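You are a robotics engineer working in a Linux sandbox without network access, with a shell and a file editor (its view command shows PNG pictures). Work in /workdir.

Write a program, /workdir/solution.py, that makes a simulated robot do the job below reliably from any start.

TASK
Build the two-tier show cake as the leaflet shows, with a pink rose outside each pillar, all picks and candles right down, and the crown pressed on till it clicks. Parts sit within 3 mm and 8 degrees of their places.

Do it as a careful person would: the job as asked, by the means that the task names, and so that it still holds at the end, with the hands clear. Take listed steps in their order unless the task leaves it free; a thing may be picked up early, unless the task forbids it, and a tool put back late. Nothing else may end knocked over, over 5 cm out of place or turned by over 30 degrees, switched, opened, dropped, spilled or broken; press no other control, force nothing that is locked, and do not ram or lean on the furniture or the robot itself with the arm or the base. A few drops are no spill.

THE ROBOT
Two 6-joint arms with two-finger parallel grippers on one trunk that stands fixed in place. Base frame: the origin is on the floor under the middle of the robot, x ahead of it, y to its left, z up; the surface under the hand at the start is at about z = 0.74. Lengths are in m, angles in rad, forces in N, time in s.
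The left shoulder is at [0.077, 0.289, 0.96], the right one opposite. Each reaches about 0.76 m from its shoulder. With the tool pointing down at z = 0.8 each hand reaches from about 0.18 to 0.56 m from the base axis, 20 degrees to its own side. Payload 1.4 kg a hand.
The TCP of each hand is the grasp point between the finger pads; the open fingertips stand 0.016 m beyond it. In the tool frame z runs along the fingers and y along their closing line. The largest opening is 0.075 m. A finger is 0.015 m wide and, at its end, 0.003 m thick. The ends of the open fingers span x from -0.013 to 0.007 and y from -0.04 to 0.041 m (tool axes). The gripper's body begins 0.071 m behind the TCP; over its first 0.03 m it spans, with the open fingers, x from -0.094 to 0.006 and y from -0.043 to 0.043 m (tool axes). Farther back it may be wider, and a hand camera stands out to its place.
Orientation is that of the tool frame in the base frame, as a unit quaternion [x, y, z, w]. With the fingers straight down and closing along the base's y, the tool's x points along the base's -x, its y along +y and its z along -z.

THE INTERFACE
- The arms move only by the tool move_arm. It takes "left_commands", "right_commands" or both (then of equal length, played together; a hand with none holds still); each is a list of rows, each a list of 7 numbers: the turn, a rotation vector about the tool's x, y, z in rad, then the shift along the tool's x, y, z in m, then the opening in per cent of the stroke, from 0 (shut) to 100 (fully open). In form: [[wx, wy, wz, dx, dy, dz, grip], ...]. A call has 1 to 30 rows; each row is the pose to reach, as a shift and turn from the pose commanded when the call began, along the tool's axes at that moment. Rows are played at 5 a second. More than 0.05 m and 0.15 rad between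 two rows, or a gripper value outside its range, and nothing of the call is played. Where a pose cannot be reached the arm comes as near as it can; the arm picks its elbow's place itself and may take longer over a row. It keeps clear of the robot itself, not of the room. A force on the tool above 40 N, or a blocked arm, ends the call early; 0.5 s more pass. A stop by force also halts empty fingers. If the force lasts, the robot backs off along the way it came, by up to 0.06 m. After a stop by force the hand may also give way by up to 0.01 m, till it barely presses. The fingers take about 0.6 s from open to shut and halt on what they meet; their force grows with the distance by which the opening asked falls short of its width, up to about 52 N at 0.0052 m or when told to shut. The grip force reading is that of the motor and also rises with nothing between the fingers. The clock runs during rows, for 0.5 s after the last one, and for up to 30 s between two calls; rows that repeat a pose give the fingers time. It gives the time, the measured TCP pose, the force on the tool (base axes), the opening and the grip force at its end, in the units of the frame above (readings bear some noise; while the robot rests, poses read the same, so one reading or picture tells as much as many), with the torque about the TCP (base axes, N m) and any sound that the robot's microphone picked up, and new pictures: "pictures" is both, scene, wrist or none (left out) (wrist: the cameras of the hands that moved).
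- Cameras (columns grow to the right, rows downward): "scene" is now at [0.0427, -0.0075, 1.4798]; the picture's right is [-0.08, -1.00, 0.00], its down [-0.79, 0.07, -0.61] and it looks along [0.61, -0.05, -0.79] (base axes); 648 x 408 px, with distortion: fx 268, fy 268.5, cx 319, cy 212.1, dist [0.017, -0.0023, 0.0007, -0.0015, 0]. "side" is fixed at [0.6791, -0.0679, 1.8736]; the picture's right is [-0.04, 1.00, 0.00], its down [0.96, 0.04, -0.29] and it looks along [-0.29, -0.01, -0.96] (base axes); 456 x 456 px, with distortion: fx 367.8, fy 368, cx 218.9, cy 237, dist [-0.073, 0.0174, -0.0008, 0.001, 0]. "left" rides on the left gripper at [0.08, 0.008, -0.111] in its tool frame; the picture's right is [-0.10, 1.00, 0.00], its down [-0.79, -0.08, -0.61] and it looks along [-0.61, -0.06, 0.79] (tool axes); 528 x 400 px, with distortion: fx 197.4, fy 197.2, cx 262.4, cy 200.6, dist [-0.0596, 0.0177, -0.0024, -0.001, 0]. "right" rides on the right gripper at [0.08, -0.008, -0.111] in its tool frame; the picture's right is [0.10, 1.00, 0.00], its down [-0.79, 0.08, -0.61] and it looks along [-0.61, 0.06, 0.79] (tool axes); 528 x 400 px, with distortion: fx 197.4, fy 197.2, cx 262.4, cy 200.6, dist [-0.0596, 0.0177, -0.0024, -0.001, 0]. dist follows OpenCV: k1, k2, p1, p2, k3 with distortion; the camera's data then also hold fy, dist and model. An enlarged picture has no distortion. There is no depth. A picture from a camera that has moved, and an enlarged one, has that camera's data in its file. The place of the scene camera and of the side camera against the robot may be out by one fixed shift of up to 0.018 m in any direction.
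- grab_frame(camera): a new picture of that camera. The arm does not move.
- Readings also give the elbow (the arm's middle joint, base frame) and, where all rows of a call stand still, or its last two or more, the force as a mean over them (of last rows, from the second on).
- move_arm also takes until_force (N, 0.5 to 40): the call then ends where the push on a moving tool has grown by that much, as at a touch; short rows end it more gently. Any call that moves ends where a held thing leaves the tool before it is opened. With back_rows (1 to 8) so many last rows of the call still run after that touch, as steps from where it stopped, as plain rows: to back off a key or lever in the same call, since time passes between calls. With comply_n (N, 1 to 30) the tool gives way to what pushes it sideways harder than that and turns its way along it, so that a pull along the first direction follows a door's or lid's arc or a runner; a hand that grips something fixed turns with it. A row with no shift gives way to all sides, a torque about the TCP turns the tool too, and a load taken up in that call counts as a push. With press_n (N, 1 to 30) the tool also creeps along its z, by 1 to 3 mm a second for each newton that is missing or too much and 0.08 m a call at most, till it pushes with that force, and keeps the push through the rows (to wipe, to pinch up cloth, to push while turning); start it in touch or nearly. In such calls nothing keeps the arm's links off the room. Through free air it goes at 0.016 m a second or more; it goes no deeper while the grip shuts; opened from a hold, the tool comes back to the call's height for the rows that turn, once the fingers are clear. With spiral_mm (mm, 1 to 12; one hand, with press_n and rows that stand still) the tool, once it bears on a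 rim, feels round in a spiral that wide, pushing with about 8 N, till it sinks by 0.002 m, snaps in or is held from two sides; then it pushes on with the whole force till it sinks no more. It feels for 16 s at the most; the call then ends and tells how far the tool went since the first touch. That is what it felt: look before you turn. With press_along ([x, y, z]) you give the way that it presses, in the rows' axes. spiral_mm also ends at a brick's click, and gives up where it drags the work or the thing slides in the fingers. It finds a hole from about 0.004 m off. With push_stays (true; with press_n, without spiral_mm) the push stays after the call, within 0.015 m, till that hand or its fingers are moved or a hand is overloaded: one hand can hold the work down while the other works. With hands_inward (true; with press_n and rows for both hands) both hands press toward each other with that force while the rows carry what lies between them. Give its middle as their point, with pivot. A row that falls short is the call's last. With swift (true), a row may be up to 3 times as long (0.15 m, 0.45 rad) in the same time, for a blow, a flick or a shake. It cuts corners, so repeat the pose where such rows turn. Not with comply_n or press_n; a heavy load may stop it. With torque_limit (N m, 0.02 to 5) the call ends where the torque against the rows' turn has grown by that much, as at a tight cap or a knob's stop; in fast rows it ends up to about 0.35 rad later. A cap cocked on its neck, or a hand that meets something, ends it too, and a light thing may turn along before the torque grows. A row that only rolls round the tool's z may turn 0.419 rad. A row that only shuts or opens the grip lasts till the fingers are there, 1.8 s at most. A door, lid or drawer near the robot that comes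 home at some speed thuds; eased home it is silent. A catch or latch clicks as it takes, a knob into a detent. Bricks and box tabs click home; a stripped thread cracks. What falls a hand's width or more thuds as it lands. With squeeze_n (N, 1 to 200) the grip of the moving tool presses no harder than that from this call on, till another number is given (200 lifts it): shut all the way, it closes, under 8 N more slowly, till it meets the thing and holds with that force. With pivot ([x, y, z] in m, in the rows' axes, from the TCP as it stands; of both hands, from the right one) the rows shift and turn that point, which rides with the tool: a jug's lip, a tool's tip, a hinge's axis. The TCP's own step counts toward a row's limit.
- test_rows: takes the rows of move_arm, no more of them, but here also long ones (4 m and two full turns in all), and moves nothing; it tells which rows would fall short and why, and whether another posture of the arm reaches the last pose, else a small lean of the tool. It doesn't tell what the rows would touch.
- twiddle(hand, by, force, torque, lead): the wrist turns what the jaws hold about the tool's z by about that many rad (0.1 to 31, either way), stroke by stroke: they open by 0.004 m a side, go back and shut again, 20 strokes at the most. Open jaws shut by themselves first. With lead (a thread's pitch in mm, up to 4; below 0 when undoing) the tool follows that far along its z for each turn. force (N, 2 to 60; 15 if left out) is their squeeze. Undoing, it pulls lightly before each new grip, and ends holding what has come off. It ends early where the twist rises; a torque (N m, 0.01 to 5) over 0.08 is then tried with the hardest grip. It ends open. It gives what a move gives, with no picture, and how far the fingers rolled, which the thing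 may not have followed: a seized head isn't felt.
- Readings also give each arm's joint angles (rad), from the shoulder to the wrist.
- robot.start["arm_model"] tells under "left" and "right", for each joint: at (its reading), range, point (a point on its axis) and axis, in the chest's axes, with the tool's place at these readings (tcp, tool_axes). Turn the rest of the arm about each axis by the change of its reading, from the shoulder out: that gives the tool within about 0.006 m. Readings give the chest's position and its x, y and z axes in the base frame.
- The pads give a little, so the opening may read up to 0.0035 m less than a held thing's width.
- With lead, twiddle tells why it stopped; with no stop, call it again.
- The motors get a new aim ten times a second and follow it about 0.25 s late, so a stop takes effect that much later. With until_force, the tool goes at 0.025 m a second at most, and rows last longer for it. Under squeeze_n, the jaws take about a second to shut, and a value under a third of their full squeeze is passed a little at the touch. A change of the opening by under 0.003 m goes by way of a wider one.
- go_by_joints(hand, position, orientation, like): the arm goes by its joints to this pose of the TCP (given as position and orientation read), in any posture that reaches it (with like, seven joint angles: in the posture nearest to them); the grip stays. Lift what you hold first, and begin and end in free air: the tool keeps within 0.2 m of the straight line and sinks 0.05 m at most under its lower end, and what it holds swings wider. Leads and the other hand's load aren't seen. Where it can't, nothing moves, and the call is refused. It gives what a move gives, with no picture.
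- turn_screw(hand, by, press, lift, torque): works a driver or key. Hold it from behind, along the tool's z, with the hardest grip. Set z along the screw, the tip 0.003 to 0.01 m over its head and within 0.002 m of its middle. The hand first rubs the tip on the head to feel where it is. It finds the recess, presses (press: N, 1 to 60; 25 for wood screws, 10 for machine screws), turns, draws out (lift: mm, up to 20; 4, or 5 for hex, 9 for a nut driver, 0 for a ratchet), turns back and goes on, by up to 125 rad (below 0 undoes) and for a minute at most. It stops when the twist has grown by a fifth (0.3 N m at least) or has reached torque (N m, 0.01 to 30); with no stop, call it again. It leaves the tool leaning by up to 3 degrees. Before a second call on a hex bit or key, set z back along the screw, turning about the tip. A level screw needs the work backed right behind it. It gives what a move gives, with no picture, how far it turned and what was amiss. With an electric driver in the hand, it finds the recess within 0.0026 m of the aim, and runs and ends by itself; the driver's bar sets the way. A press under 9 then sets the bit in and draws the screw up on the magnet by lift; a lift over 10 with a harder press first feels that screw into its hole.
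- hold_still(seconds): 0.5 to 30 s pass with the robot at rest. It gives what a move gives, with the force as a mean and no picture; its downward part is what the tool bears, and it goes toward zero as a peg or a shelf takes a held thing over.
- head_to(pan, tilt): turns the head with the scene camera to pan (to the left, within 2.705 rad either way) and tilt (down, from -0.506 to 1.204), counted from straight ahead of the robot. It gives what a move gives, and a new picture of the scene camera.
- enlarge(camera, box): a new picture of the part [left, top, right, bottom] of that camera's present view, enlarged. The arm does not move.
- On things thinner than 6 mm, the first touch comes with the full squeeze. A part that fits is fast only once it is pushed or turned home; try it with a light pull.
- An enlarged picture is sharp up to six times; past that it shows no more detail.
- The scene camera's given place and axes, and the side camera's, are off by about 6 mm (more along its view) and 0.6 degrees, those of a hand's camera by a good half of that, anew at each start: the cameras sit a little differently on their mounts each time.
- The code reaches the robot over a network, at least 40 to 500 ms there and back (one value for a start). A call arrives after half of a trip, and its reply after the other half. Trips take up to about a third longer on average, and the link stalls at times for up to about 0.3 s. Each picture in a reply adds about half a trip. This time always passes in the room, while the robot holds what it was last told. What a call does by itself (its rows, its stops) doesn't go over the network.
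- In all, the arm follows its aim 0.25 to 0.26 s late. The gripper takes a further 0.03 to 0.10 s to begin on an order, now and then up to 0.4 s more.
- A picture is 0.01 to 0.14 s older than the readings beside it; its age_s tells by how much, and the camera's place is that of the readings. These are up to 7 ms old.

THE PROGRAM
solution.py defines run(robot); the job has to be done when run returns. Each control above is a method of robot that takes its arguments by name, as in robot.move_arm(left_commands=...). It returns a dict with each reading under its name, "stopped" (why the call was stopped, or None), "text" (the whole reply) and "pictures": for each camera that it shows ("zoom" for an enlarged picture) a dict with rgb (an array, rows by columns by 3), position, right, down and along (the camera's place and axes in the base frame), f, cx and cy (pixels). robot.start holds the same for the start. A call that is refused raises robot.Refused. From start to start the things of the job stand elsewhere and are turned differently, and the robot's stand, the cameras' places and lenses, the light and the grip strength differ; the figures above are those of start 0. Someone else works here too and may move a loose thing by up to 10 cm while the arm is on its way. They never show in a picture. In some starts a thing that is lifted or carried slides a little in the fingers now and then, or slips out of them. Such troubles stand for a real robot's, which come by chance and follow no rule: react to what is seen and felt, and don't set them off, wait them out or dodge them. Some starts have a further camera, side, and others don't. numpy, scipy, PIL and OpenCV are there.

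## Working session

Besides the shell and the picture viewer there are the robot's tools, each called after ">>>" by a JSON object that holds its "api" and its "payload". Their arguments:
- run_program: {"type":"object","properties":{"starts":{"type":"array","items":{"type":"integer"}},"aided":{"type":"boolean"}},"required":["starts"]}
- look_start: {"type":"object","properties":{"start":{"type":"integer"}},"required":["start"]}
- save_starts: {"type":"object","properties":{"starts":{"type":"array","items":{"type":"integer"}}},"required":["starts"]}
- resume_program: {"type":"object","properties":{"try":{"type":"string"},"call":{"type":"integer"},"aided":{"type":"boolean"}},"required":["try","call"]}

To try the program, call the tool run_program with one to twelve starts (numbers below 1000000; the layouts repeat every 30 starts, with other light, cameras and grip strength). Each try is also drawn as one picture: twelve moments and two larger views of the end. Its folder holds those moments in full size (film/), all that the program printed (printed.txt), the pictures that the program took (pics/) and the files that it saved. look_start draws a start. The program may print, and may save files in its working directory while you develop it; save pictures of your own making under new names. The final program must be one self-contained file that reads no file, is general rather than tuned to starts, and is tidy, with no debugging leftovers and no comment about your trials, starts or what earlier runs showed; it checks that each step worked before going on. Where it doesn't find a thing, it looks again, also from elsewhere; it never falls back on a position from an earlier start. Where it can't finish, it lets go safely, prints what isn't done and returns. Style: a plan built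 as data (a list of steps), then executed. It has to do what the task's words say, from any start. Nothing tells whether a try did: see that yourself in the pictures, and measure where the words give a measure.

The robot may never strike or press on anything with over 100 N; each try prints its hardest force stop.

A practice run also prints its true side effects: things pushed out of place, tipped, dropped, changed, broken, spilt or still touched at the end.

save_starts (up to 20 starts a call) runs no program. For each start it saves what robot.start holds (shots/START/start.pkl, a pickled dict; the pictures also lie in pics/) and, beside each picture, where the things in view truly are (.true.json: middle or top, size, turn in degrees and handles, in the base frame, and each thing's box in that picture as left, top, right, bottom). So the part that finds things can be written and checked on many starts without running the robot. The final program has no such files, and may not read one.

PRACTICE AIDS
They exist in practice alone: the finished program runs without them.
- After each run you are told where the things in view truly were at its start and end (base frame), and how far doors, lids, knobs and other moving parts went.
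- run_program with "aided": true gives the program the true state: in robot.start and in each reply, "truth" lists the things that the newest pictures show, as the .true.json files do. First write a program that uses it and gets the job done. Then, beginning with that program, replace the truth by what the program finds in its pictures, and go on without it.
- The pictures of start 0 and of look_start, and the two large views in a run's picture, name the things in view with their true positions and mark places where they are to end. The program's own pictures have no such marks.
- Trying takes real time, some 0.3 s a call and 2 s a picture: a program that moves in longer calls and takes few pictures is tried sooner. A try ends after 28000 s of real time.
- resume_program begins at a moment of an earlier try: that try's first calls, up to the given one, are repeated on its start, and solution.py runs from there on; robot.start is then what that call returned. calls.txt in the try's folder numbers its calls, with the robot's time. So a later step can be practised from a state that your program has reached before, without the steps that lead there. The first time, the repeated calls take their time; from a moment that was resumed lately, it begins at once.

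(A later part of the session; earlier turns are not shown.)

```bash
cd /workdir && sed -n 560,1100p solution.py
```

```text
        for hole in (hole for hole, part in tier.parts.items() if part is PILLAR):
            guess = Pose(pose @ (tier.holes[hole] - UP * PILLAR.pick))
            score += Fit(view, PILLAR, guess, [0.002, 0.002, 0.001, 0.005, 0.005], PILLAR.pick).share
        score += 0.02 * (1 + np.cos(pose.yaw - tier.pose.yaw)) if tier.pose else 0
        if score > most:
            best, most = pose, score
    return best


def whiteness(view, tier, pose=None):
    """The colour that a tier's white top has in a view."""
    colour = np.median(view.sample(view.rgb, (pose or tier.pose) @ ring(tier.radius * 0.55, 40)), 0) + 1.0
    return colour / colour.mean()


# ---------------------------------------------------------------- the arms

STROKE = 0.075
PLAY = 0.016                                # how much wider than a part the fingers open
GRIP = np.array([0.0, 0.0, 0.006])          # where a part's axis crosses the pads, in the tool's frame
FINGERTIP = np.array([0.005, 0.0012, 0.016])
STIFFNESS = np.array([80, 80, 80, 10, 10, 10])      # of the joints' motors, N m per rad
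FINGER = ((0.016, -0.009, 0.002), (0.0, -0.012, 0.004), (-0.015, -0.022, 0.007), (-0.029, -0.036, 0.013),
          (-0.045, -0.055, 0.02), (-0.06, -0.075, 0.027))   # z, the back edge's x, thickness
BENT = 0.42                                 # the elbow stays this far from straight, where the arm is ill to steer
FLAWS = np.array([0, -0.017, 0, 0, 0, 0, 0.0012, 0.002, 0.0025, 0.0003, 0, 0, 0])       # see Chain.sway
FLAW_SPREAD = np.array([0.02, 0.012, 0.012, 0.05, 0.04, 0.05, 0.0006, 0.0006, 0.0006, 0.0003, 0.02, 0.02, 0.01])
TRUEST = np.array([0.32, 0.11, 0.98])       # in front of the trunk the flaws shift the tool least


class Stopped(Trouble):
    """A move was cut short."""


class Arm:
    """One arm, moved and read in true poses: its joints' offsets and sag are found by calibration."""

    def __init__(self, robot, hand):
        self.robot, self.hand, self.side = robot, hand, 1 if hand == "left" else -1
        self.chain = Chain(robot.start, hand)
        self.base = self.chain.points[0]
        self.flaws, self.lens_turn, self.lens_shift = FLAWS, np.zeros(3), np.zeros(3)
        self.part = self.held = self.source = None      # what it holds, its pose in the tool's frame, where it stood
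        self.clicked = self.bumped = self.astray = False
        self.read(robot.start)
        self.aim, self.opening = self.q, self.width
        self.lens = View.of(robot.start["pictures"][hand])
        self.mount = self.chain.pose(self.q).inverse() @ self.lens.camera

    def read(self, reply):
        """The joint angles are refined by the tool's pose, which is read more finely."""
        angles, position, orientation, self.width = (
            reply[self.hand + key] for key in ("_joint angles", "_position", "_orientation", "_gripper_width"))
        coarse = np.array(angles)[Chain.JOINTS]
        fine = self.chain.solve(Pose(np.array(position), Rotation.from_quat(orientation).as_matrix()), coarse, -0.05)
        self.q = coarse if fine is None else fine

    def angles(self, q):
        """The true joint angles for those read."""
        return q + self.chain.sway(q) @ self.flaws

    def true(self, q):
        return self.chain.pose(self.angles(q))

    @property
    def eye(self):
        """The camera's pose in the tool's frame."""
        return Pose(self.mount.p + self.lens_shift, spin(self.lens_turn) @ self.mount.R)

    @property
    def tool(self):
        return self.true(self.q)

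    @property
    def goal(self):
        return self.true(self.aim)

    def azimuth(self, point):
        return heading(point - self.base)

    def outward(self, point):
        return unit(flat(point - self.base))

    def joints(self, pose, near=None):
        """The angles that are read when the tool is truly at a pose."""
        def solve(goal, start):
            q = self.chain.solve(goal, start)
            if q is None:
                raise Trouble("a place is out of reach")
            return q

        q = solve(pose, self.aim if near is None else near)
        read = self.chain.pose(q - self.chain.sway(q)[:, :10] @ self.flaws[:10]) + -self.flaws[10:]
        for _ in range(6):
            q = solve(read, q)
            here = self.true(q)
            if np.linalg.norm(pose.p - here.p) < 5e-5:
                break
            read = Pose(read.p + pose.p - here.p, pose.R @ here.R.T @ read.R)
        return q

    def elbow(self, pose):
        """How far the elbow is from straight at a pose; zero if that is out of reach."""
        try:
            q = self.joints(pose)
        except Trouble:
            return 0.0
        both, (low, high) = np.array([q, self.angles(q)]), self.chain.limits.T
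        return both[:, 2].min() - self.chain.straight if (np.minimum(both - low, high - both) > 0.06).all() else 0.0

    def reaches(self, pose):
        return self.elbow(pose) > BENT

    def allows(self, *poses):
        """Whether the robot itself finds these poses in reach and clear of its body."""
        rows = self.rows([self.joints(pose) for pose in poses])
        return "fall short" not in self.robot.test_rows(**{self.hand + "_commands": rows})["text"]

    def above(self, pose, height):
        """The pose raised to a height, and moved in or out as far as that needs."""
        raised = pose + UP * max(0, height - pose.p[2])
        for inward in sorted(np.arange(-15, 70) * 0.004, key=abs):
            if self.reaches(raised + -inward * self.outward(pose.p)):
                return raised + -inward * self.outward(pose.p)
        raise Trouble("a place is out of reach")

    def shape(self, width):
        """Points on the camera and on fingers that open and shut on something this wide, in the tool's frame."""
        fingers = [[x, side * (width / 2 + out), z] for z, back, thick in FINGER for side in (-1, 1)
                   for x in np.linspace(back, 0.006, 4) for out in (0, PLAY / 2, PLAY / 2 + thick)]
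        cube = [[x, y, z] for x in (-0.014, 0, 0.014) for y in (-0.014, 0, 0.014) for z in (-0.026, -0.013, 0)]
        return np.vstack([fingers, self.eye @ cube])

    def rows(self, path):
        start, grip = self.chain.pose(self.aim).inverse(), float(np.clip(100 * self.opening / STROKE, 0, 100))
        poses = [start @ self.chain.pose(q) for q in path]
        return [[*map(float, unspin(pose.R)), *map(float, pose.p), grip] for pose in poses]

    def play(self, path, **options):
        for first in range(0, len(path), 30):
            piece = path[first:first + 30]
            reply = self.robot.move_arm(**{self.hand + "_commands": self.rows(piece)}, **options)
            self.read(reply)
            self.aim = piece[-1]
            self.clicked = self.clicked or any(sound in reply["text"] for sound in ("snap", "click"))
            if reply["stopped"] or "out of reach" in reply["text"]:
                self.aim, self.astray = self.q, True
                raise Stopped(reply["stopped"] or "a place is out of reach")

    def reset(self):
        """After a move that fell short, gives the arm its aim anew, as rows only tell it changes."""
        if self.astray or np.linalg.norm(self.tool.p - self.goal.p) > 0.02:
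            pose = self.chain.pose(self.aim)
            self.read(self.robot.go_by_joints(hand=self.hand, position=pose.p.tolist(),
                                              orientation=Rotation.from_matrix(pose.R).as_quat().tolist(),
                                              like=np.insert(self.aim, 2, 0).tolist()))
            self.astray = False

    def line(self, start, pose, step):
        """Joint angles along the straight way from start to a true pose."""
        end = self.joints(pose, start)
        first, last, path = self.chain.pose(start), self.chain.pose(end), [start]
        turn = unspin(last.R @ first.R.T)
        count = int(max(np.linalg.norm(last.p - first.p) / step, np.linalg.norm(turn) / 0.1)) + 1
        for share in np.arange(1, count) / count:
            q = self.chain.solve(Pose(first.p + share * (last.p - first.p), spin(share * turn) @ first.R), path[-1])
            path.append(start + share * (end - start) if q is None else q)
        return path[1:] + [end]

    def sweep(self, start, pose):
        """Joint angles along the way on which all joints turn evenly."""
        end = self.joints(pose, start)
        first, last = self.chain.pose(start), self.chain.pose(end)
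        count = int(max(np.linalg.norm(last.p - first.p) / 0.028, np.abs(end - start).max() / 0.09,
                        np.linalg.norm(unspin(last.R @ first.R.T)) / 0.09)) + 1
        return [start + (end - start) * share for share in np.arange(1, count + 1) / count]

    def go(self, *poses, step=0.02, **options):
        """Goes straight through the poses and comes to rest."""
        path = [self.aim]
        for pose in poses:
            path += self.line(path[-1], pose, step)
        self.play(path[1:] + path[-1:], **options)

    def travel(self, pose, height):
        """Goes to a pose by way of a height."""
        low = self.goal.p[2] < height - 0.005
        path = self.line(self.aim, self.above(self.goal, height), 0.025) if low else [self.aim]
        path += self.sweep(path[-1], self.above(pose, height))
        path += self.line(path[-1], pose, 0.012)
        self.play(path + path[-1:] * 2)

    def steer(self, pose, hop=False, step=0.008):
        """Brings the tool to a pose nearby, allowing for how far it trails its command.

        The hop makes it arrive from above, so that the joints' friction is as it was.
        """
        tool, goal = self.tool, self.goal
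        target = Pose(goal.p + pose.p - tool.p, pose.R @ tool.R.T @ goal.R)
        self.go(*[self.above(target, target.p[2] + 0.018)] * (2 if hop else 0), target, step=step)

    def levers(self, point):
        """How a point of the tool moves with each joint."""
        tool, axes, at = self.chain.walk(self.angles(self.q))
        return np.cross(axes, tool @ point - at)

    def ease(self, end, step):
        """Turns the joints evenly to nearby angles."""
        count = int(np.linalg.norm(self.chain.pose(end).p - self.chain.pose(self.aim).p) / step) + 1
        self.play([self.aim + (end - self.aim) * share for share in np.arange(1, count + 1) / count] + [end])

    def nudge(self, point, shift):
        """Shifts a point of the tool by a few millimetres with shoulder and wrist alone, which do that most finely."""
        end = self.aim.copy()
        end[[1, 3, 4]] += np.linalg.solve(self.levers(point)[[1, 3, 4]].T, shift)
        self.ease(end, 0.003)

    def press(self, point, force):
        """Pushes straight down with a point of the tool, by commanding each joint as far ahead as that takes."""
        self.ease(self.q + self.levers(point) @ (-force * UP) / STIFFNESS, 0.012)

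    def set_fingers(self, opening, **options):
        self.opening = opening
        self.play([self.aim] * 4, **options)

    def look(self, points=None, pad=8, box=None):
        """An enlarged picture of these points."""
        box = box or replace(self.lens, camera=self.tool @ self.eye).box(points, pad)
        view = View.of(self.robot.enlarge(camera=self.hand, box=box)["pictures"]["zoom"], self.lens.white)
        return replace(view, camera=self.tool @ self.eye)

    def find_fingertips(self):
        """Finds where the camera sits against the open fingers, seen over something white."""
        tips = np.array([FINGERTIP * [1, side, 1] + [0, side * self.width / 2, 0] for side in (-1, 1)])
        view = self.look(self.tool @ tips, pad=22)
        grey = cv2.GaussianBlur(view.rgb.astype(np.float32).mean(2), (0, 0), 0.7)
        scale, found = view.scale(self.tool @ tips[0]), []
        for pixels in blobs(grey < np.percentile(grey, [2, 60]).mean(), least=1000):
            top = pixels[:, 1].min()
            if top > 0 and pixels[:, 1].max() == len(grey) - 1:
                found.append([pixels[pixels[:, 1] < top + 0.0012 * scale, 0].mean(), top - 0.5])
        if len(found) != 2:
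            return False
        found.sort()
        fit = least_squares(lambda shift: (replace(view, camera=self.eye + shift).project(tips) - found).ravel(),
                            np.zeros(3))
        if np.linalg.norm(fit.x) > 0.015 or np.abs(fit.fun).max() > 0.001 * scale:
            return False
        self.lens_shift = self.lens_shift + fit.x
        return True

    def calibrate(self, sightings, guess, leeway):
        """Fits the flaws to sightings (joint angles, a level tier's pose in the camera's frame) of one tier.

        Returns the tier's pose, near guess by about leeway, and each sighting's misfit in units of what is usual.
        """
        spread = np.r_[FLAW_SPREAD, [0.005] * 3, leeway, leeway, 8 * leeway, [0.002] * len(sightings)]
        usual = np.r_[FLAWS, np.zeros(len(spread) - len(FLAWS))]
        sways = [self.chain.sway(q) for q, _ in sightings]
        front = Pose(TRUEST * [1, self.side, 1], facing(0, 0))
        home = self.chain.solve(front, self.chain.rest)
        home_sway = self.chain.sway(home)

        def apply(y):
            x = usual + y * spread
            self.flaws, self.lens_turn = x[:13], x[13:16]
            return Pose(guess.p + [x[16], x[17], 0], spin(UP * x[18]) @ guess.R), x[19:]

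        def misfit(y):
            (tier, plays), eye, errors = apply(y), self.eye, []
            for (q, seen), sway, play in zip(sightings, sways, plays):
                pose = self.chain.pose(q + sway @ self.flaws + np.eye(6)[0] * play) @ eye @ seen
                errors += [(pose.p - tier.p) / 0.0008, unspin(pose.R @ tier.R.T) / 0.003]
            drift = self.chain.pose(home + home_sway @ self.flaws).p - front.p
            return np.r_[np.ravel(errors), drift / [0.003, 0.008, 0.003], y]

        fit = least_squares(misfit, np.zeros(len(spread)), method="lm", ftol=1e-4)
        return apply(fit.x)[0], np.sqrt((fit.fun[:6 * len(sightings)].reshape(-1, 6) ** 2).mean(1))


# ---------------------------------------------------------------- the job

RISE = 0.045        # a part is measured from this far above the place where it is taken
HOVER = 0.010       # gap under a pick's tip while it is lined up with its hole
DROP = 0.6          # where the fingers have no room, a pick slides down its hole by itself for this share of its length
NEAR = 0.007        # a dark spot that seems this near to a hole lies on the tier, even in a slanting view
MISFIT = 5          # sightings that disagree by more than so many times the usual are not of a tier at rest
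NEAREST = 0.29      # a leaning hand that is nearer to its shoulder than this brings the arm against the trunk
TRIES = 8           # so many failures in a row end the job
LEANS = np.radians(np.arange(24, 53, 4))
STACK = PILLAR.length - PILLAR.pick + PLATE.length      # from the lower tier's top to the upper one's
RACKS = {"left": {PINK: 3, YELLOW: 6, PILLAR: 3}, "right": {CANDLE: 6, CROWN: 1}}

# For calibration: back from the lower tier's middle, height over it, swing aside, the hand's turn, its lean in degrees.
POSTURES = ((0.12, 0.10, 0, 0, 10), (0.085, 0.055, 0, 0, 18), (0.085, 0.06, 0, 0.6, 22), (0.085, 0.06, 0, -0.6, 22),
            (0.22, 0.09, 0, 0, 30), (0.22, 0.11, 0.4, 0, 25), (0.10, 0.11, 0.4, 0, 38), (0.04, 0.13, 0, 0, 35),
            (0.0, 0.07, 0, 0, 45), (-0.06, 0.07, 0, 0, 28), (-0.06, 0.065, 0, 0, 14))


def clearance(points, columns):
    """The least gap between points and upright columns (x, y, top, radius)."""
    beside = apart(points[:, None], columns[:, :3]) - columns[:, 3]
    return np.maximum(beside, points[:, None, 2] - columns[:, 2]).min(initial=1.0)


def squeeze_in(points, columns, most):
    """Cost and size of the least lift, up to most, that takes points clear of columns."""
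    for lift in np.linspace(0, most, 6 if most else 1):
        gap = clearance(points + UP * lift, columns)
        if gap > 0.0015:
            return (lift / 0.012) ** 2 + (max(0, 0.009 - gap) / 0.004) ** 2, lift
    return np.inf, most


def gripping(part, foot, R):
    """The tool's pose that takes a part standing at foot."""
    return Pose(foot + UP * part.hold - R @ GRIP, R)


def bearing(tool):
    """The direction, seen from above, in which a hand faces."""
    return heading(tool.R[:, 1]) - np.pi / 2


def upright(foot, tool):
    """The pose of a standing part, with its x axis pointing away from the hand."""
    return Pose(foot, spin(UP * bearing(tool)))


class Job:
    def __init__(self, robot):
        self.robot = robot
        self.arms = {hand: Arm(robot, hand) for hand in RACKS}
        self.lower = Tier("lower tier", np.vstack([ring(0.042, 3), ring(0.085, 9)]), [0.0059] * 3 + [0.0044] * 9,
                          2 * np.pi / 3, 0.105, TABLE + 0.066)
        self.upper = Tier("upper tier", ring(0.04, 6), [0.0034] * 6, np.pi / 3, 0.058, RACK_FLOOR + PEG + PLATE.length)
        self.stock = {part: [] for rack in RACKS.values() for part in rack}     # feet of the parts in the racks
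        self.seen_from = {}
        self.white, self.head_shift = np.ones(3), np.zeros(3)
        self.stacked = self.crowned = False
        self.failures = 0

    # ---- what stands where

    def standing(self):
        """The tiers that have been found and are not in a hand."""
        carried = self.arms["right"].part is POST
        return [tier for tier in ([self.lower] if carried else [self.lower, self.upper]) if tier.pose]

    def columns(self, beside=None):
        """All that stands up, but for what stands at one place, as rows of x, y, top and radius."""
        things = [(foot, part) for part, feet in self.stock.items() for foot in feet]
        tiers = self.standing()
        things += [(tier.seat(hole, part), part) for tier in tiers for hole, part in tier.parts.items()]
        things += [(self.upper.pose.p, POST)] if self.upper in tiers else []
        things += [(self.upper.pose.p + UP * (POST.length - STUD), CROWN)] if self.crowned else []
        rows = [[*foot + UP * part.length, part.radius] for foot, part in things
                if beside is None or apart(foot, beside) > 0.015]
        return np.array(rows + [[*tier.pose.p, tier.radius] for tier in tiers]).reshape(-1, 4)

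    def ceiling(self, arm):
        """The height at which a tool and its load pass over everything."""
        below = 0.02 if not arm.part else arm.part.hold + (PLATE.length + 0.025 if arm.part is POST else 0)
        return self.columns()[:, 2].max(initial=self.lower.level + PILLAR.length - PILLAR.pick) + below + 0.018

    def fly(self, arm, pose):
        arm.travel(pose, self.ceiling(arm))

    def park(self, arm):
        """Takes an arm out of the way: to the side or, with a load, over the place where it took that."""
        rest = Pose(np.array([0.23, 0.44 * arm.side, 1.0]), facing(0.4 * arm.side, 0.25))
        if arm.part:
            self.fly(arm, arm.above(arm.source @ arm.held.inverse(), self.ceiling(arm)))
        elif apart(arm.goal.p, rest.p) > 0.03:
            arm.travel(rest, max(rest.p[2], self.ceiling(arm)))

    def choose(self, arm):
        """Makes room for an arm."""
        self.park(self.arms["left" if arm.hand == "right" else "right"])
        return arm

    # ---- looking

    def head_views(self, places):
        """Enlarged views of some places, from several turns of the head."""
        for pan, tilt in ((0.0, 1.0), (0.2, 0.9), (-0.2, 1.1)):
            head = View.of(self.robot.head_to(pan=pan, tilt=tilt)["pictures"]["scene"])
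            for place in places:
                box = head.box(np.array([*place[:2], TABLE + 0.06]) + ring(0.21, 8), 0)
                view = View.of(self.robot.enlarge(camera="scene", box=box)["pictures"]["zoom"], self.white)
                yield replace(view, camera=view.camera + self.head_shift)

    def look_down(self, arm, place, radius):
        """A view of a place from high above it."""
        spot = flat(place - 0.02 * arm.outward(place)) + UP * max(0.95, self.ceiling(arm))
        self.fly(self.choose(arm), arm.above(Pose(spot, facing(arm.azimuth(spot), 0.1)), 0))
        return arm.look(place + ring(radius, 8))

    def all_views(self, places):
        """Views of some places: first the head's, then those of an empty hand."""
        yield from self.head_views(places)
        for place in places:
            place = np.array([*place[:2], TABLE + 0.06])
            arm = min(self.arms.values(), key=lambda arm: (bool(arm.part), apart(place, arm.base)))
            view = self.look_down(arm, place, 0.2)
            self.park(arm)
            yield view

    def find_tier(self, tier, places=()):
        """Finds a tier near some places, or near its last one. Returns the view that showed it."""
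        for view in self.all_views(places or [tier.pose.p]):
            pose = locate_tier(view, tier)
            if pose:
                tier.pose = pose
                return view
        raise Trouble("the %s is not to be seen" % tier.name)

    def survey(self):
        """Clears the head's view and finds the tiers."""
        for arm in self.arms.values():
            self.park(arm)
        view = self.find_tier(self.lower, [(0.5, y) for y in (0, 0.25, -0.25)])
        self.white = whiteness(view, self.lower)
        self.find_tier(self.upper, [(0.5, y) for y in (-0.3, 0, 0.3)])

    def sight_holes(self, arm):
        """Looks at the fingertips, and at the lower tier's holes from many postures.

        Returns the sightings and the tier's pose that they give, or None if they do not agree.
        """
        tier, pose, sightings, tips = self.lower, self.lower.pose, [], False
        arm.opening, arm.flaws = STROKE, FLAWS
        for back, up, aside, yaw, lean in POSTURES:
            place = pose.p - min(back, apart(pose.p, arm.base) - NEAREST) * arm.outward(pose.p) + UP * up
            tool = Pose(place, facing(arm.azimuth(place) + yaw, np.radians(lean)))
            tool = arm.above(tool.turned(spin(UP * aside * arm.side), arm.base), 0)
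            if not arm.allows(tool):
                continue
            self.fly(arm, tool)
            view = arm.look(pose @ ring(tier.radius, 12), pad=15 if sightings else 40)
            seen = sight_tier(view, tier, pose)
            if not seen:
                continue
            if not sightings:
                arm.lens = replace(arm.lens, white=whiteness(view, tier, view.camera @ seen))
            sightings.append((arm.q, seen))
            tips = tips or (0.05 < back < 0.1 and arm.find_fingertips())
            pose, misfit = arm.calibrate(sightings, tier.pose, 0.012)
            if misfit.max() > MISFIT:
                arm.flaws = FLAWS
                break
        self.park(arm)
        return (sightings, pose) if tips and len(sightings) >= 8 and misfit.max() <= MISFIT else None

    def calibrate_arm(self, arm):
        """Returns sightings of the lower tier at rest, the tier's pose by them, and its pose as the head sees it."""
        for _ in range(3):
            before, result = self.lower.pose, self.sight_holes(arm)
            self.find_tier(self.lower)
            if result and apart(before.p, self.lower.pose.p) < 0.002:
                return *result, before
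        raise Trouble("the %s arm cannot be calibrated" % arm.hand)

    def calibrate(self):
        """Calibrates both arms and the head, so that all three see the lower tier at the same place."""
        results = [(arm, *self.calibrate_arm(arm)) for arm in self.arms.values()]
        ways = [arm.outward(pose.p) for arm, _, pose, _ in results]     # an arm knows distances better than directions
        gaps = [(pose.p - head.p) @ way for way, (_, _, pose, head) in zip(ways, results)]
        shift = np.linalg.solve([*ways, UP], [*gaps, 0])
        turn = np.mean([wrap(pose.yaw - arm.azimuth(pose.p) - head.yaw + arm.azimuth(head.p + shift))
                        for arm, _, pose, head in results])
        for arm, sightings, _, head in results:
            self.lower.pose, _ = arm.calibrate(sightings, level(head.p + shift, head.p[2], head.yaw + turn), 0.0005)
        self.head_shift = self.head_shift + shift
        self.upper.pose += shift

    def take_stock(self, view, wanted):
        """Adds the parts that a view shows standing ready, up to the wanted number of each."""
        wood = view.colour("wood")

        def new(foot):
            return apart(foot, self.lower.pose.p) > 0.135 and foot[0] < 0.65 and all(
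                apart(foot, known) > 0.025 for feet in self.stock.values() for known in feet)

        for part, count in wanted.items():
            floor, around = part.floors[0], UP * part.pick + ring(part.radius + 0.008, 24)
            guesses = [level(foot, floor, heading(foot - view.camera.p)) for foot in spot_parts(view, part, floor)
                       if count and new(foot) and (not part.pick or view.sample(wood, foot + around).mean() > 0.25)]
            fits = [Fit(view, part, guess, [0.005, 0.004, 0.0005, 0.01, 0.01], part.pick) for guess in guesses]
            for fit in sorted(fits, key=lambda fit: -fit.share):
                if fit.share > (0.3 if part is CROWN else 0.5) and len(self.stock[part]) < count and new(fit.pose.p):
                    self.stock[part].append(flat(fit.pose.p) + UP * floor)
                    self.seen_from[part] = view.camera.p

    def inspect_rack(self, arm):
        """Finds what is left in an arm's rack: roughly with the head's camera, then with the hand's."""
        placed = [part for tier in (self.lower, self.upper) for part in tier.parts.values()]
        wanted = {part: count - placed.count(part) for part, count in RACKS[arm.hand].items()}
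        self.park(self.choose(arm))
        self.stock.update({part: [] for part in wanted})
        middle = np.array([0.44, 0.3 * arm.side, TABLE + 0.05])
        for view in self.head_views([middle]):
            self.take_stock(view, wanted)
            feet = [foot for part in wanted for foot in self.stock[part]]
            if feet:
                middle = np.mean(feet, 0) + UP * 0.04
                break
        self.stock.update({part: [] for part in wanted})
        for shift in ((-0.02, 0), (0.06, 0), (-0.08, 0), (0, 0.08), (0, -0.08)):
            self.take_stock(self.look_down(arm, middle + [*shift, 0], 0.15), wanted)
            if all(len(self.stock[part]) == count for part, count in wanted.items()):
                break
        for part in (part for part in wanted if len(part.floors) > 1):
            self.stock[part] = [self.find_floor(arm, part, foot) for foot in self.stock[part]]

    def find_floor(self, arm, part, foot):
        """Where a part stands that was seen in line with foot, by a second look from low down."""
        sight = foot - self.seen_from[part]
        feet = [foot + sight * (floor - foot[2]) / sight[2] for floor in part.floors]
        tool = gripping(part, foot, facing(arm.azimuth(foot), LEANS[0]))
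        self.fly(arm, arm.above(tool, tool.p[2] + 0.06))
        view = arm.look(np.vstack([foot + part.hull() for foot in feet]), pad=12)
        shares = [Fit(view, part, upright(foot, arm.tool), [0.002, 0.002, 0.0005, 0.005, 0.005]).share for foot in feet]
        return feet[np.argmax(shares)]

    def check_tier(self, arm, tier, farthest=0.012, least=0.45):
        """Makes sure in a picture that a tier is where it was, and corrects its pose by the holes."""
        view = arm.look(tier.around())
        pose, seen = fit_holes(view, tier, tier.pose, [0.004, 0.004, 0.001, 0.006, 0.006, 0.015], farthest)
        if evidence(view, tier, pose, seen) < least:
            raise Trouble("the %s is not where it was" % tier.name)
        tier.pose = level(pose.p, pose.p[2], pose.yaw)

    # ---- planning

    def stances(self, arm, part, foot, tilt, rise, drop=0.0):
        """Costs and tool poses for a part at foot, the best first. Each has the axes tilt, turned about z."""
        columns, shape, rough, options = self.columns(beside=foot), arm.shape(part.width), [], []
        liked = (0, 0, 0.5, -0.5)[self.failures % 4]
        for yaw in np.radians(np.arange(-60, 61, 10)):
            tool = gripping(part, foot, spin(UP * (arm.azimuth(foot) + yaw)) @ tilt)
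```

```bash
cd /workdir && sed -n 1100,1400p solution.py
```

```text
            tool = gripping(part, foot, spin(UP * (arm.azimuth(foot) + yaw)) @ tilt)
            tight, _ = squeeze_in(tool @ shape, columns, drop)
            sight = min(clearance(np.linspace(foot + UP * part.pick, tool @ arm.eye.p + UP * lift, 30)[4:],
                                  columns[columns[:, 3] < 0.03]) for lift in (0, rise))
            if tight < np.inf:
                rough.append((((yaw - liked) / 0.7) ** 2 + tight + min(max(0, 0.012 - sight) / 0.002, 10), tool))
        for cost, tool in sorted(rough, key=lambda option: option[0]):
            elbow = arm.elbow(tool + UP * rise) if len(options) < 4 else 0
            if elbow > BENT and arm.reaches(tool):
                options.append((cost + (max(0, 1.5 * BENT - elbow) / 0.12) ** 2, tool))
        return sorted(options, key=lambda option: option[0])

    def ways(self, arm, part, foot, seat):
        """Costs and tool poses for taking a part at foot so that it can be set at its seat."""
        options = []
        for lean in LEANS:
            ends = self.stances(arm, part, seat, facing(0, lean), part.pick + HOVER + 0.012, DROP * part.pick)
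            starts = self.stances(arm, part, foot, facing(0, lean), RISE) if ends else []
            options += [(cost + ends[0][0] + ((lean - 0.5) / 0.18) ** 2, tool) for cost, tool in starts]
        return options

    def plan(self, hand, part, seat):
        """The arm, the part in stock (by its number) and the tool's pose for fetching a part to a seat.

        The arm beside the rack takes the farthest one. If that is awkward, the nearest and the other arm are weighed.
        """
        own, feet, options = self.arms[hand], self.stock[part], []
        order = np.argsort(apart(feet, own.base))
        choices = [(own, order[-1], 0), (own, order[0], 1)]
        choices += [(arm, apart(feet, arm.base).argmin(), 4) for arm in self.arms.values() if arm is not own]
        for arm, number, extra in choices:
            if min((option[0] for option in options), default=np.inf) > 5:
                ways = self.ways(arm, part, feet[number], seat)
                options += [(cost + extra, arm, number, tool) for cost, tool in ways]
        for _, arm, number, tool in sorted(options, key=lambda option: option[0]):
            if arm.allows(tool + UP * RISE, tool):
                return arm, number, tool
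        raise Trouble("there is no way to reach the %s and its place" % part.name)

    # ---- taking and letting go

    def measure(self, arm, part, guess, spread, low, also=()):
        view = arm.look(np.vstack([guess @ part.hull(low), *also]), pad=12)
        return Fit(view, part, guess, spread, low)

    def grasp(self, arm, part, foot, R):
        """Closes the fingers on a part that stands near foot. Returns the part's pose."""
        arm.opening = part.width + PLAY
        self.fly(self.choose(arm), gripping(part, foot, R) + UP * RISE)
        fit = self.measure(arm, part, upright(foot, arm.tool), [0.005, 0.005, 0.0007, 0.005, 0.005], part.pick)
        if fit.share < 0.35:
            raise Trouble("the %s is not where it was" % part.name)
        for attempt in range(6):
            foot = fit.pose.p
            if attempt > 1:
                arm.nudge(GRIP, foot + UP * part.hold - arm.tool @ GRIP)
            else:
                arm.steer(gripping(part, foot, R) + UP * (0 if attempt else 0.02))
            fit = self.measure(arm, part, upright(foot, arm.tool), [0.001, 0.002, 0.001, 0.005, 0.005], part.pick)
            error = (fit.pose.p + UP * part.hold - arm.tool @ GRIP) @ fit.pose.R
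            if fit.share < 0.3:
                raise Trouble("the %s is not between the fingers" % part.name)
            if (np.abs(error) < np.array([0.002, 0.0008, 0.002]) + 0.0001 * attempt).all():
                break
        arm.set_fingers(0, squeeze_n=part.squeeze)
        if not part.width - 0.005 < arm.width < part.width + 0.003:
            arm.set_fingers(part.width + PLAY)
            raise Trouble("the fingers did not close on the %s" % part.name)
        return upright(fit.pose.p, arm.tool)

    def lift(self, arm, part, pose):
        """Notes that the fingers have closed on a part at a pose, and lifts it."""
        held = arm.tool.inverse() @ pose
        arm.part, arm.source, arm.held, arm.bumped = part, pose, Pose(held.p * [1, 0, 1], held.R), False
        arm.go(arm.above(arm.goal, arm.goal.p[2] + max(part.pick + 0.02, 0.04)), step=0.008)
        self.check_grip(arm)

    def fetch(self, hand, part, seat):
        """Takes a part from a rack, unless a hand holds it already. Returns that arm and its axes for the seat."""
        arm = next((arm for arm in self.arms.values() if arm.part), None)
        if not arm:
            if not self.stock[part]:
                self.inspect_rack(self.arms[hand])
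            if not self.stock[part]:
                raise Trouble("no %s is to be seen" % part.name)
            arm, number, tool = self.plan(hand, part, seat)
            self.lift(arm, part, self.grasp(arm, part, self.stock[part][number], tool.R))
            self.stock[part].pop(number)
        for _, tool in self.stances(arm, part, seat, arm.held.R.T, part.pick + HOVER, DROP * part.pick):
            if arm.allows(tool + UP * (part.pick + HOVER), tool):
                return arm, tool.R
        self.put_back(arm)
        raise Trouble("the %s, as it is held, cannot be brought to its place" % part.name)

    def check_grip(self, arm):
        """Notices if the fingers have shut on nothing."""
        part = arm.part
        if arm.width < 0.25 * part.width:
            arm.part = None
            raise Trouble("the %s has slipped from the fingers" % part.name)

    def let_go(self, arm):
        arm.set_fingers(arm.part.width + PLAY)
        arm.part = None

    def withdraw(self, arm, height=0.04):
        arm.go(arm.above(arm.goal, arm.goal.p[2] + height), step=0.012)

    def put_back(self, arm):
        """Sets a held part down where it was taken."""
        tool, part = arm.source @ arm.held.inverse(), arm.part
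        if apart(arm.tool.p, tool.p) > 0.025:
            self.fly(arm, arm.above(tool, tool.p[2] + part.pick + 0.04))
        for gap in (part.pick + HOVER, part.pick + 0.004, -0.002):
            arm.steer(tool + UP * gap, step=0.004)
            if arm.tool.p[2] > tool.p[2] + gap + 0.008 and not part.pick:
                break
        self.let_go(arm)
        self.withdraw(arm)

    # ---- setting a part into its place

    def in_hand(self, arm, also):
        """Measures the held part. It is taken to sit as it did, unless the picture shows that it has slid."""
        self.check_grip(arm)
        part, guess = arm.part, arm.tool @ arm.held
        fit = self.measure(arm, part, guess, [0.001, 0.0005, 0.0007, 0.012, 0.015], 0.0, also)
        for spread, doubt in (([0.004, 0.0007, 0.004, 0.04, 0.12], 0.6 if arm.bumped else 0.5),
                              ([0.005, 0.001, 0.007, 0.08, 0.3], 0.35)):
            wide = Fit(fit.view, part, guess, spread, 0.0) if fit.share < doubt else fit
            if wide.share > fit.share + 0.1:
                fit, arm.held = wide, arm.tool.inverse() @ wide.pose
        if fit.share < 0.3:
            raise Trouble("the %s is not to be seen in the fingers" % part.name)
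        return fit

    def line_up(self, arm, find_mouth, around):
        """Brings the held part upright, with its foot just over a mouth.

        Returns the foot in the tool's frame as last seen, and the mouth.
        """
        mouth = find_mouth(None)
        for attempt in range(8):
            fit = self.in_hand(arm, [mouth + around])
            mouth, foot = find_mouth(fit.view), arm.tool.inverse() @ fit.pose.p
            error = mouth - fit.pose.p
            righted = arm.tool.turned(swing(fit.pose.axis, UP), fit.pose.p) + error + UP * HOVER
            shifted = arm.tool + error + UP * HOVER
            if fit.pose.tilt > 0.06 + 0.01 * attempt and arm.reaches(righted):
                arm.steer(righted, hop=True)
            elif apart(error, 0) > 0.006 and arm.reaches(shifted):
                arm.steer(shifted, hop=True)
            elif apart(error, 0) < 0.015 and (apart(error, 0) > 0.0007 + 0.0002 * attempt or error[2] < -0.008):
                arm.nudge(foot, error + UP * 0.004)
            else:
                break
        if fit.pose.tilt > 0.14 or apart(error, 0) > 0.005:
            raise Trouble("the %s cannot be lined up with its place" % arm.part.name)
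        return foot, mouth

    def bring(self, arm, tier, mouth, R):
        """Carries the held part to above a mouth in a tier, and checks the tier from in front of it on the way."""
        hovering, marked = Pose(UP * HOVER - R @ arm.held.p, R), tier.pose.inverse() @ mouth
        ahead = unit(flat(R[:, 2]))
        back = max(0, (mouth - tier.pose.p) @ ahead + 0.03)
        self.fly(self.choose(arm), arm.above(hovering + mouth + -back * ahead, self.ceiling(arm)))
        self.check_grip(arm)
        self.check_tier(arm, tier)
        hovering += tier.pose @ marked
        self.fly(arm, arm.above(hovering, min(hovering.p[2] + 0.025, self.ceiling(arm))))
        self.check_tier(arm, tier, farthest=NEAR, least=0.2)

    def enter(self, arm, R, find_mouth, around, length):
        """Lowers the held part into or onto a mouth by a length, trying a little nearer and farther if need be.

        Returns its foot in the tool's frame, and the mouth.
        """
        def aim(view):
            seen = find_mouth(view)
            sight = arm.tool @ arm.eye.p - seen
            return seen + sight * rise / sight[2] - shift * unit(flat(sight))

        def depth():
            return (mouth - arm.tool @ foot)[2]

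        rise = 0.0
        for shift in (0, 0, -0.0015, 0.0015, -0.003, 0.003, 0):
            arm.steer(Pose(aim(None) + UP * HOVER - R @ arm.held.p, R))
            foot, mouth = self.line_up(arm, aim, around)
            R = swing((arm.tool @ arm.held).axis, UP) @ arm.tool.R
            R = R if arm.reaches(Pose(mouth - R @ foot, R)) else arm.tool.R
            arm.nudge(foot, mouth - UP * 0.008 - arm.tool @ foot)
            touch = depth()
            if depth() < 0.004:
                arm.nudge(foot, -UP * 0.006)
            if depth() > 0.0035:
                arm.steer(Pose(mouth - UP * length - R @ foot, R), step=0.005)
            if depth() > max(0.0035, length - 0.008) or arm.clicked:
                return foot, mouth
            arm.bumped = True
            rise -= touch if -0.005 < touch < 0.001 else 0
            arm.go(arm.above(arm.tool, arm.tool.p[2] + depth() + 0.03), step=0.008)
        raise Trouble("the %s does not go into its place" % arm.part.name)

    def push_home(self, arm, foot, force):
        """Presses the held part down and relaxes again."""
        relaxed = (arm.aim + arm.q) / 2
        arm.press(foot, force)
        arm.ease(relaxed, 0.012)

    def is_down(self, arm, part, seat, leeway=0.003):
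        """Whether a picture shows a pick in its hole, within some leeway of the bottom."""
        spread = [0.0007, 0.0015, 0.002 + leeway / 2, 0.02, 0.02]
        fit = self.measure(arm, part, upright(seat, arm.tool), spread, part.pick)
        return fit.share > 0.3 and fit.pose.p[2] - seat[2] < leeway and fit.pose.tilt < 0.1

    def insert(self, arm, tier, hole, R):
        """Sets the held pick into a hole, presses it down and lets go."""
        def find_mouth(view):
            nonlocal pose
            if view:
                pose, _ = fit_holes(view, tier, pose, [0.003, 0.003, 0.00005, 0.001, 0.001, 0.005], NEAR)
            return pose @ tier.holes[hole]

        part = arm.part
        self.bring(arm, tier, tier.pose @ tier.holes[hole], R)
        pose = tier.pose
        hand = Pose(tier.seat(hole, part) - R @ arm.held.p, R) @ arm.shape(part.width)
        _, drop = squeeze_in(hand, self.columns(), DROP * part.pick)
        foot, _ = self.enter(arm, R, find_mouth, ring(0.012, 8), part.pick - (drop or -0.003))
        seat = find_mouth(None) - UP * part.pick
        for force in (0 if drop else 3, 6, 10):
            if force:
                self.push_home(arm, foot, force)
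            if self.is_down(arm, part, seat + UP * drop, 0.007):
                arm.set_fingers(part.width + PLAY)
                if self.is_down(arm, part, seat):
                    tier.parts[hole], arm.part = part, None
                    return self.withdraw(arm)
                arm.set_fingers(0)
        raise Trouble("the %s does not go right down" % part.name)

    def set_picks(self, hand, part, tier, holes):
        """Fills holes in a tier with parts from the rack beside a hand, the farthest hole first."""
        tier, base = getattr(self, tier), self.arms[hand].base
        while set(holes) & set(tier.empty):
            order = self.draw_near()
            hole = order(set(holes) & set(tier.empty), key=lambda hole: apart(tier.seat(hole, part), base))
            arm, R = self.fetch(hand, part, tier.seat(hole, part))
            self.insert(arm, tier, hole, R)
            self.failures = 0

    # ---- a cake that stands too far away

    def shortfall(self):
        """The shift that the cake needs for the arms to reach all of it."""
        def within_reach(middle):
            for hand, part, radius, height in (("left", PINK, 0.075, 0), ("right", CANDLE, 0.04, STACK)):
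                arm = self.arms[hand]
                foot = middle + radius * arm.outward(middle) + UP * (height + HOVER + 0.012)
                if not arm.reaches(gripping(part, foot, facing(arm.azimuth(foot), LEANS[-1]))):
                    return False
            return True

        way = unit(flat([0.4, 0, 0] - self.lower.pose.p))
        return way * next((far for far in np.arange(0, 0.15, 0.005) if within_reach(self.lower.pose.p + far * way)), 0)

    def draw_near(self):
        """Draws a cake that is out of reach nearer by one of its pillars.

        Returns how the next hole is to be chosen by its distance: the nearest if there is no pillar yet to draw it by.
        """
        tier, shift = self.lower, self.shortfall()
        seats = [tier.seat(hole, PILLAR) for hole, part in tier.parts.items() if part is PILLAR]
        if self.stacked or not shift.any():
            return max
        if not seats:
            return min
        for arm in self.arms.values():
            if arm.part:
                self.put_back(arm)
        seat, shift = max(seats, key=lambda seat: seat @ shift), shift + 0.015 * unit(shift)
        arm = min(self.arms.values(), key=lambda arm: apart(seat, arm.base))
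        options = [(cost + lean, tool) for lean in LEANS
                   for cost, tool in self.stances(arm, PILLAR, seat, facing(0, lean), RISE)]
        if not options:
            raise Trouble("the cake is out of reach")
        self.grasp(arm, PILLAR, seat, min(options, key=lambda option: option[0])[1].R)
        end = arm.tool + shift
        for share in (0.5, 0):
            arm.steer(end + -share * shift, step=0.003)
        self.push_home(arm, GRIP, 3)
        arm.set_fingers(PILLAR.width + PLAY)
        tier.pose += shift
        self.withdraw(arm)
        self.park(arm)
        self.find_tier(tier)
        return max

    # ---- the upper tier
```

```bash
cd /workdir && sed -n '1400,$p' solution.py
```

```text
    def tier_in_hand(self, arm):
        """Measures the upper tier between the fingers, where it may have slid down and turned. Returns its pose."""
        self.check_grip(arm)
        guess = arm.tool @ arm.held
        view = arm.look(guess @ np.vstack([ring(0.05, 12), ring(0.05, 12) - UP * 0.02]), pad=15)
        fits = [fit_holes(view, self.upper, guess @ Pose(-UP * slide, spin(UP * turn)), [0.005] * 3 + [0.1] * 3)
                for turn in (0, 0.25, -0.25) for slide in np.arange(0, 0.035, 0.008)]
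        pose, seen = max(fits, key=lambda fit: len(fit[1]))
        if len(seen) < 4:
            raise Trouble("the upper tier is not to be seen in the fingers")
        arm.held = arm.tool.inverse() @ pose
        return pose

    def check_hold(self, arm):
        """Puts the upper tier back if it has slid so far that the fingers hold only the end of its post."""
        self.tier_in_hand(arm)
        if (arm.held.inverse() @ GRIP)[2] > POST.hold + 0.011:
            self.put_back(arm)
            raise Trouble("the upper tier has slid down in the fingers")

    def take_tier(self, arm):
        """Takes the upper tier by its post, so that the hand will be turned little whichever way the pegs lie."""
        upper, seat = self.upper, self.lower.pose.p + UP * STACK
        lean = next((lean for lean in LEANS[2:] if all(
            arm.reaches(gripping(POST, seat, facing(arm.azimuth(seat) + yaw, lean - 0.06)) + UP * 0.04)
            for yaw in (-0.55, 0.55))), LEANS[-1])
        view = self.look_down(arm, upper.pose.p, 0.12)
        pose = locate_tier(view, upper)
        if not pose:
            raise Trouble("the upper tier is not where it was")
        pose, _ = fit_holes(view, upper, pose, [0.02] * 3 + [0.003, 0.003, 0.05])
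        post, heights = pose.p, np.array(POST.floors)
        upper.pose = level(post, heights[np.abs(heights - post[2]).argmin()], pose.yaw)
        aligned = arm.azimuth(seat) - self.lower.pose.yaw + pose.yaw
        yaw = arm.azimuth(post) + wrap(aligned - arm.azimuth(post), upper.period)
        self.lift(arm, POST, Pose(self.grasp(arm, POST, upper.pose.p, facing(yaw, lean)).p, upper.pose.R))

    def find_pegs(self, arm):
        """Shows the held tier's underside to the other hand. Returns the direction of a peg in the tier's frame."""
        other = self.arms["left"]
        spot = np.array([0.45, -0.15, 0.96])       # in easy reach of both hands
        eye = spot + [-0.1, 0.42, -PLATE.length - 0.008]
        easy = (arm.tool @ arm.held).yaw + arm.azimuth(spot) - bearing(arm.tool)
        pose = level(spot, spot[2], easy + wrap(heading(spot - eye) - easy, np.pi / 3))
        self.fly(arm, pose @ arm.held.inverse())
        self.check_hold(arm)
        arm.steer(pose @ arm.held.inverse())
        R = facing(heading(spot - eye) + 0.55, np.radians(42))
        other.opening = 0.004
        self.fly(other, Pose(eye - R @ other.eye.p, R))
        plate = self.tier_in_hand(arm) @ Pose(-UP * PLATE.length)
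        fit = self.measure(other, PLATE, plate, [0.004, 0.004, 0.004, 0.015, 0.015], -1.0)
        gold = cv2.GaussianBlur(fit.view.colour("gold").astype(np.float32), (0, 0), 0.001 * fit.scale)
        seen = fit.view.sample(gold, fit.pose @ (PEGS - UP * PEG * 0.6))
        self.park(other)
        lead = seen[0::2].sum() - seen[1::2].sum()
        if abs(lead) < 1:
            raise Trouble("the pegs of the upper tier are not to be seen")
        return heading(PEGS[0 if lead > 0 else 1])

    def find_pillars(self, arm):
        """The lower tier's pose as its pillars give it."""
        tier, holes = self.lower, [0, 1, 2]
        seats = np.array([tier.seat(hole, PILLAR) for hole in holes])
        view = arm.look(np.vstack([seat + PILLAR.hull(PILLAR.pick) for seat in seats]))
        axes = spin(UP * heading(tier.pose.p - view.camera.p))
        fits = [Fit(view, PILLAR, Pose(seat, axes), [0.003, 0.003, 0.002, 0.005, 0.005], PILLAR.pick) for seat in seats]
        good = [k for k in holes if fits[k].share > 0.45]
        if len(good) < 2:
            raise Trouble("the pillars are not where they were")
        marks = np.array([[0, 0, PILLAR.pick], [0, 0, PILLAR.length]])

        def placed(x):
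            return Pose(tier.pose.p + x[:3], spin(UP * x[3]) @ tier.pose.R)

        def misses(x):
            gaps = [view.project(placed(x) @ (tier.holes[k] - UP * PILLAR.pick + marks))
                    - view.project(fits[k].pose @ marks) for k in good]
            return np.r_[np.ravel(gaps) / (0.0003 * fits[0].scale), x / [0.005, 0.005, 0.002, 0.05]]

        return placed(least_squares(misses, np.zeros(4), x_scale=0.001).x)

    def lower_tier(self, arm, pose):
        """Lowers the held tier to a pose on the pillars. Returns whether it went right down."""
        self.tier_in_hand(arm)
        for attempt in range(4):
            arm.steer(pose @ arm.held.inverse() + UP * (PEG + HOVER), hop=attempt > 0)
            error = pose.inverse() @ self.tier_in_hand(arm)
            if apart(error.p, 0) < 0.0012 and np.linalg.norm(unspin(error.R)) < 0.02:
                break
        arm.steer(pose @ arm.held.inverse() + -UP * 0.004, step=0.003)
        for _ in range(2):
            arm.go(arm.goal + -UP * 0.006, step=0.003)
        error = pose.inverse() @ self.tier_in_hand(arm)
        return error.p[2] < 0.005 and error.tilt < 0.05 and apart(error.p, 0) < 0.005

    def set_tier(self):
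        """Sets the upper tier down with its pegs in the pillars."""
        arm, upper, lower = self.arms["right"], self.upper, self.lower
        if self.stacked:
            return
        self.draw_near()
        if not arm.part:
            self.take_tier(arm)
        self.check_hold(arm)
        peg = self.find_pegs(arm)
        turns = [Pose(UP * STACK, spin(UP * (k * lower.period - peg))) for k in range(3)]
        self.tier_in_hand(arm)
        easy = arm.azimuth(lower.pose.p)
        onto = min(turns, key=lambda onto: abs(wrap(bearing(lower.pose @ onto @ arm.held.inverse()) - easy)))
        tool = lower.pose @ onto @ arm.held.inverse()
        sides = [tool + flat(tool.R[:, 1]) * way for way in (-0.135, 0.135)]
        self.fly(arm, arm.above(min(sides, key=lambda side: apart(side.p, arm.base)), tool.p[2] + 0.055))
        self.tier_in_hand(arm)
        pose = self.find_pillars(arm) @ onto
        tool = pose @ arm.held.inverse()
        arm.go(arm.above(tool, tool.p[2] + 0.055), step=0.012)
        if not self.lower_tier(arm, pose):
            raise Trouble("the upper tier does not go down on the pillars")
        arm.set_fingers(POST.width + PLAY)
        arm.held = arm.tool.inverse() @ pose
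        rests = self.tier_in_hand(arm)
        if rests.p[2] - pose.p[2] > 0.005 or rests.tilt > 0.05:
            arm.set_fingers(0)
            raise Trouble("the upper tier does not sit on the pillars")
        upper.level, arm.part, self.stacked = lower.level + STACK, None, True
        upper.pose = level(rests.p, upper.level, rests.yaw)
        self.withdraw(arm, 0.06)

    # ---- the crown

    def set_crown(self):
        """Presses the crown onto the post until it clicks."""
        def find_mouth(view):
            if view:
                fit = Fit(view, POST, upright(post, arm.tool), [0.001, 0.002, 0.0005, 0.005, 0.005], 0.0)
                return fit.pose @ (UP * POST.length) if fit.share > 0.4 else post + UP * POST.length
            return post + UP * POST.length

        if self.crowned:
            return
        tier = self.upper
        arm, R = self.fetch("right", CROWN, tier.pose.p + UP * POST.length)
        self.bring(arm, tier, tier.pose.p + UP * POST.length, R)
        view = arm.look(tier.pose.p + POST.hull(), pad=25)
        fit = Fit(view, POST, upright(tier.pose.p, arm.tool), [0.004, 0.004, 0.001, 0.005, 0.005], 0.0)
        post, arm.clicked = fit.pose.p, False
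        if fit.share < 0.3:
            raise Trouble("the post is not where it was")
        try:
            foot, _ = self.enter(arm, R, find_mouth, POST.hull() - UP * POST.length, STUD + 0.002)
            for force in (3, 5, 8, 12, 18):
                if not arm.clicked:
                    self.push_home(arm, foot, force)
        finally:
            if arm.clicked:
                self.crowned = True
                self.let_go(arm)
        if not self.crowned:
            raise Trouble("the crown does not click")
        self.withdraw(arm, 0.05)

    def check_top(self):
        """Confirms in a picture that the candles stand and that the crown sits on the post."""
        arm, tier = self.choose(self.arms[("right", "left")[self.failures % 2]]), self.upper
        rise = UP * (POST.length - STUD)
        arm.opening = STROKE
        tool = Pose(tier.pose.p - 0.06 * arm.outward(tier.pose.p), facing(arm.azimuth(tier.pose.p), LEANS[1]))
        self.fly(arm, arm.above(tool, self.ceiling(arm)))
        self.check_tier(arm, tier)
        post = self.measure(arm, POST, upright(tier.pose.p, arm.tool), [0.003, 0.003, 0.001, 0.005, 0.005], 0.0).pose.p
        fit = self.measure(arm, CROWN, upright(post + rise, arm.tool), [0.001, 0.001, 0.003, 0.02, 0.02], 0.0)
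        if fit.share < 0.3 or np.linalg.norm(fit.pose.p - post - rise) > 0.004:
            raise Trouble("the crown is not to be seen on the post")

    # ---- after a failure

    def clear(self):
        """Takes both hands out of the way."""
        for arm in sorted(self.arms.values(), key=lambda arm: bool(arm.part)):
            if arm.part and arm.width < 0.25 * arm.part.width:
                arm.part = None
            if not arm.part and arm.opening == 0:
                arm.set_fingers(arm.width + PLAY)
            if arm.goal.p[2] < self.ceiling(arm):
                self.withdraw(arm)
            self.park(arm)
            arm.reset()

    def recover(self):
        """Clears the view and looks for the tiers afresh. A part that failed twice is put back, to be taken anew."""
        self.clear()
        for arm in self.arms.values():
            if arm.part and self.failures % 2 == 0:
                self.put_back(arm)
                self.park(arm)
        self.stock = {part: [] for part in self.stock}
        for tier in [self.upper] if self.stacked else self.standing():
            self.find_tier(tier)

    def carry_out(self, action, arguments):
        """Does a step, and tries again from wherever it failed. Returns whether it is done."""
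        for _ in range(100):
            try:
                if self.failures:
                    self.recover()
                action(self, *arguments)
                self.failures = 0
                return True
            except Exception as trouble:
                print("Trouble:", trouble)
                self.failures += 1
                if self.failures == TRIES:
                    break
        return False

    def give_up(self):
        """Puts back what the hands hold and takes them away."""
        for arm in self.arms.values():
            for action in [self.withdraw, self.put_back, self.park] if arm.part else [self.park]:
                try:
                    action(arm)
                except Exception as trouble:
                    print("Trouble:", trouble)


PLAN = [
    ("look over the table", Job.survey, ()),
    ("calibrate the arms", Job.calibrate, ()),
    ("set the pillars", Job.set_picks, ("left", PILLAR, "lower", (0, 1, 2))),
    ("set the pink roses", Job.set_picks, ("left", PINK, "lower", (3, 6, 9))),
    ("set the yellow roses", Job.set_picks, ("left", YELLOW, "lower", (4, 5, 7, 8, 10, 11))),
    ("set the upper tier on the pillars", Job.set_tier, ()),
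    ("set the candles", Job.set_picks, ("right", CANDLE, "upper", range(6))),
    ("press the crown on", Job.set_crown, ()),
    ("check the candles and the crown", Job.check_top, ()),
    ("take the hands away", Job.clear, ()),
]


def run(robot):
    job = Job(robot)
    for done, (_, action, arguments) in enumerate(PLAN):
        if not job.carry_out(action, arguments):
            job.give_up()
            print("Not done:", "; ".join(name for name, _, _ in PLAN[done:]))
            return
    print("The cake is built.")
```

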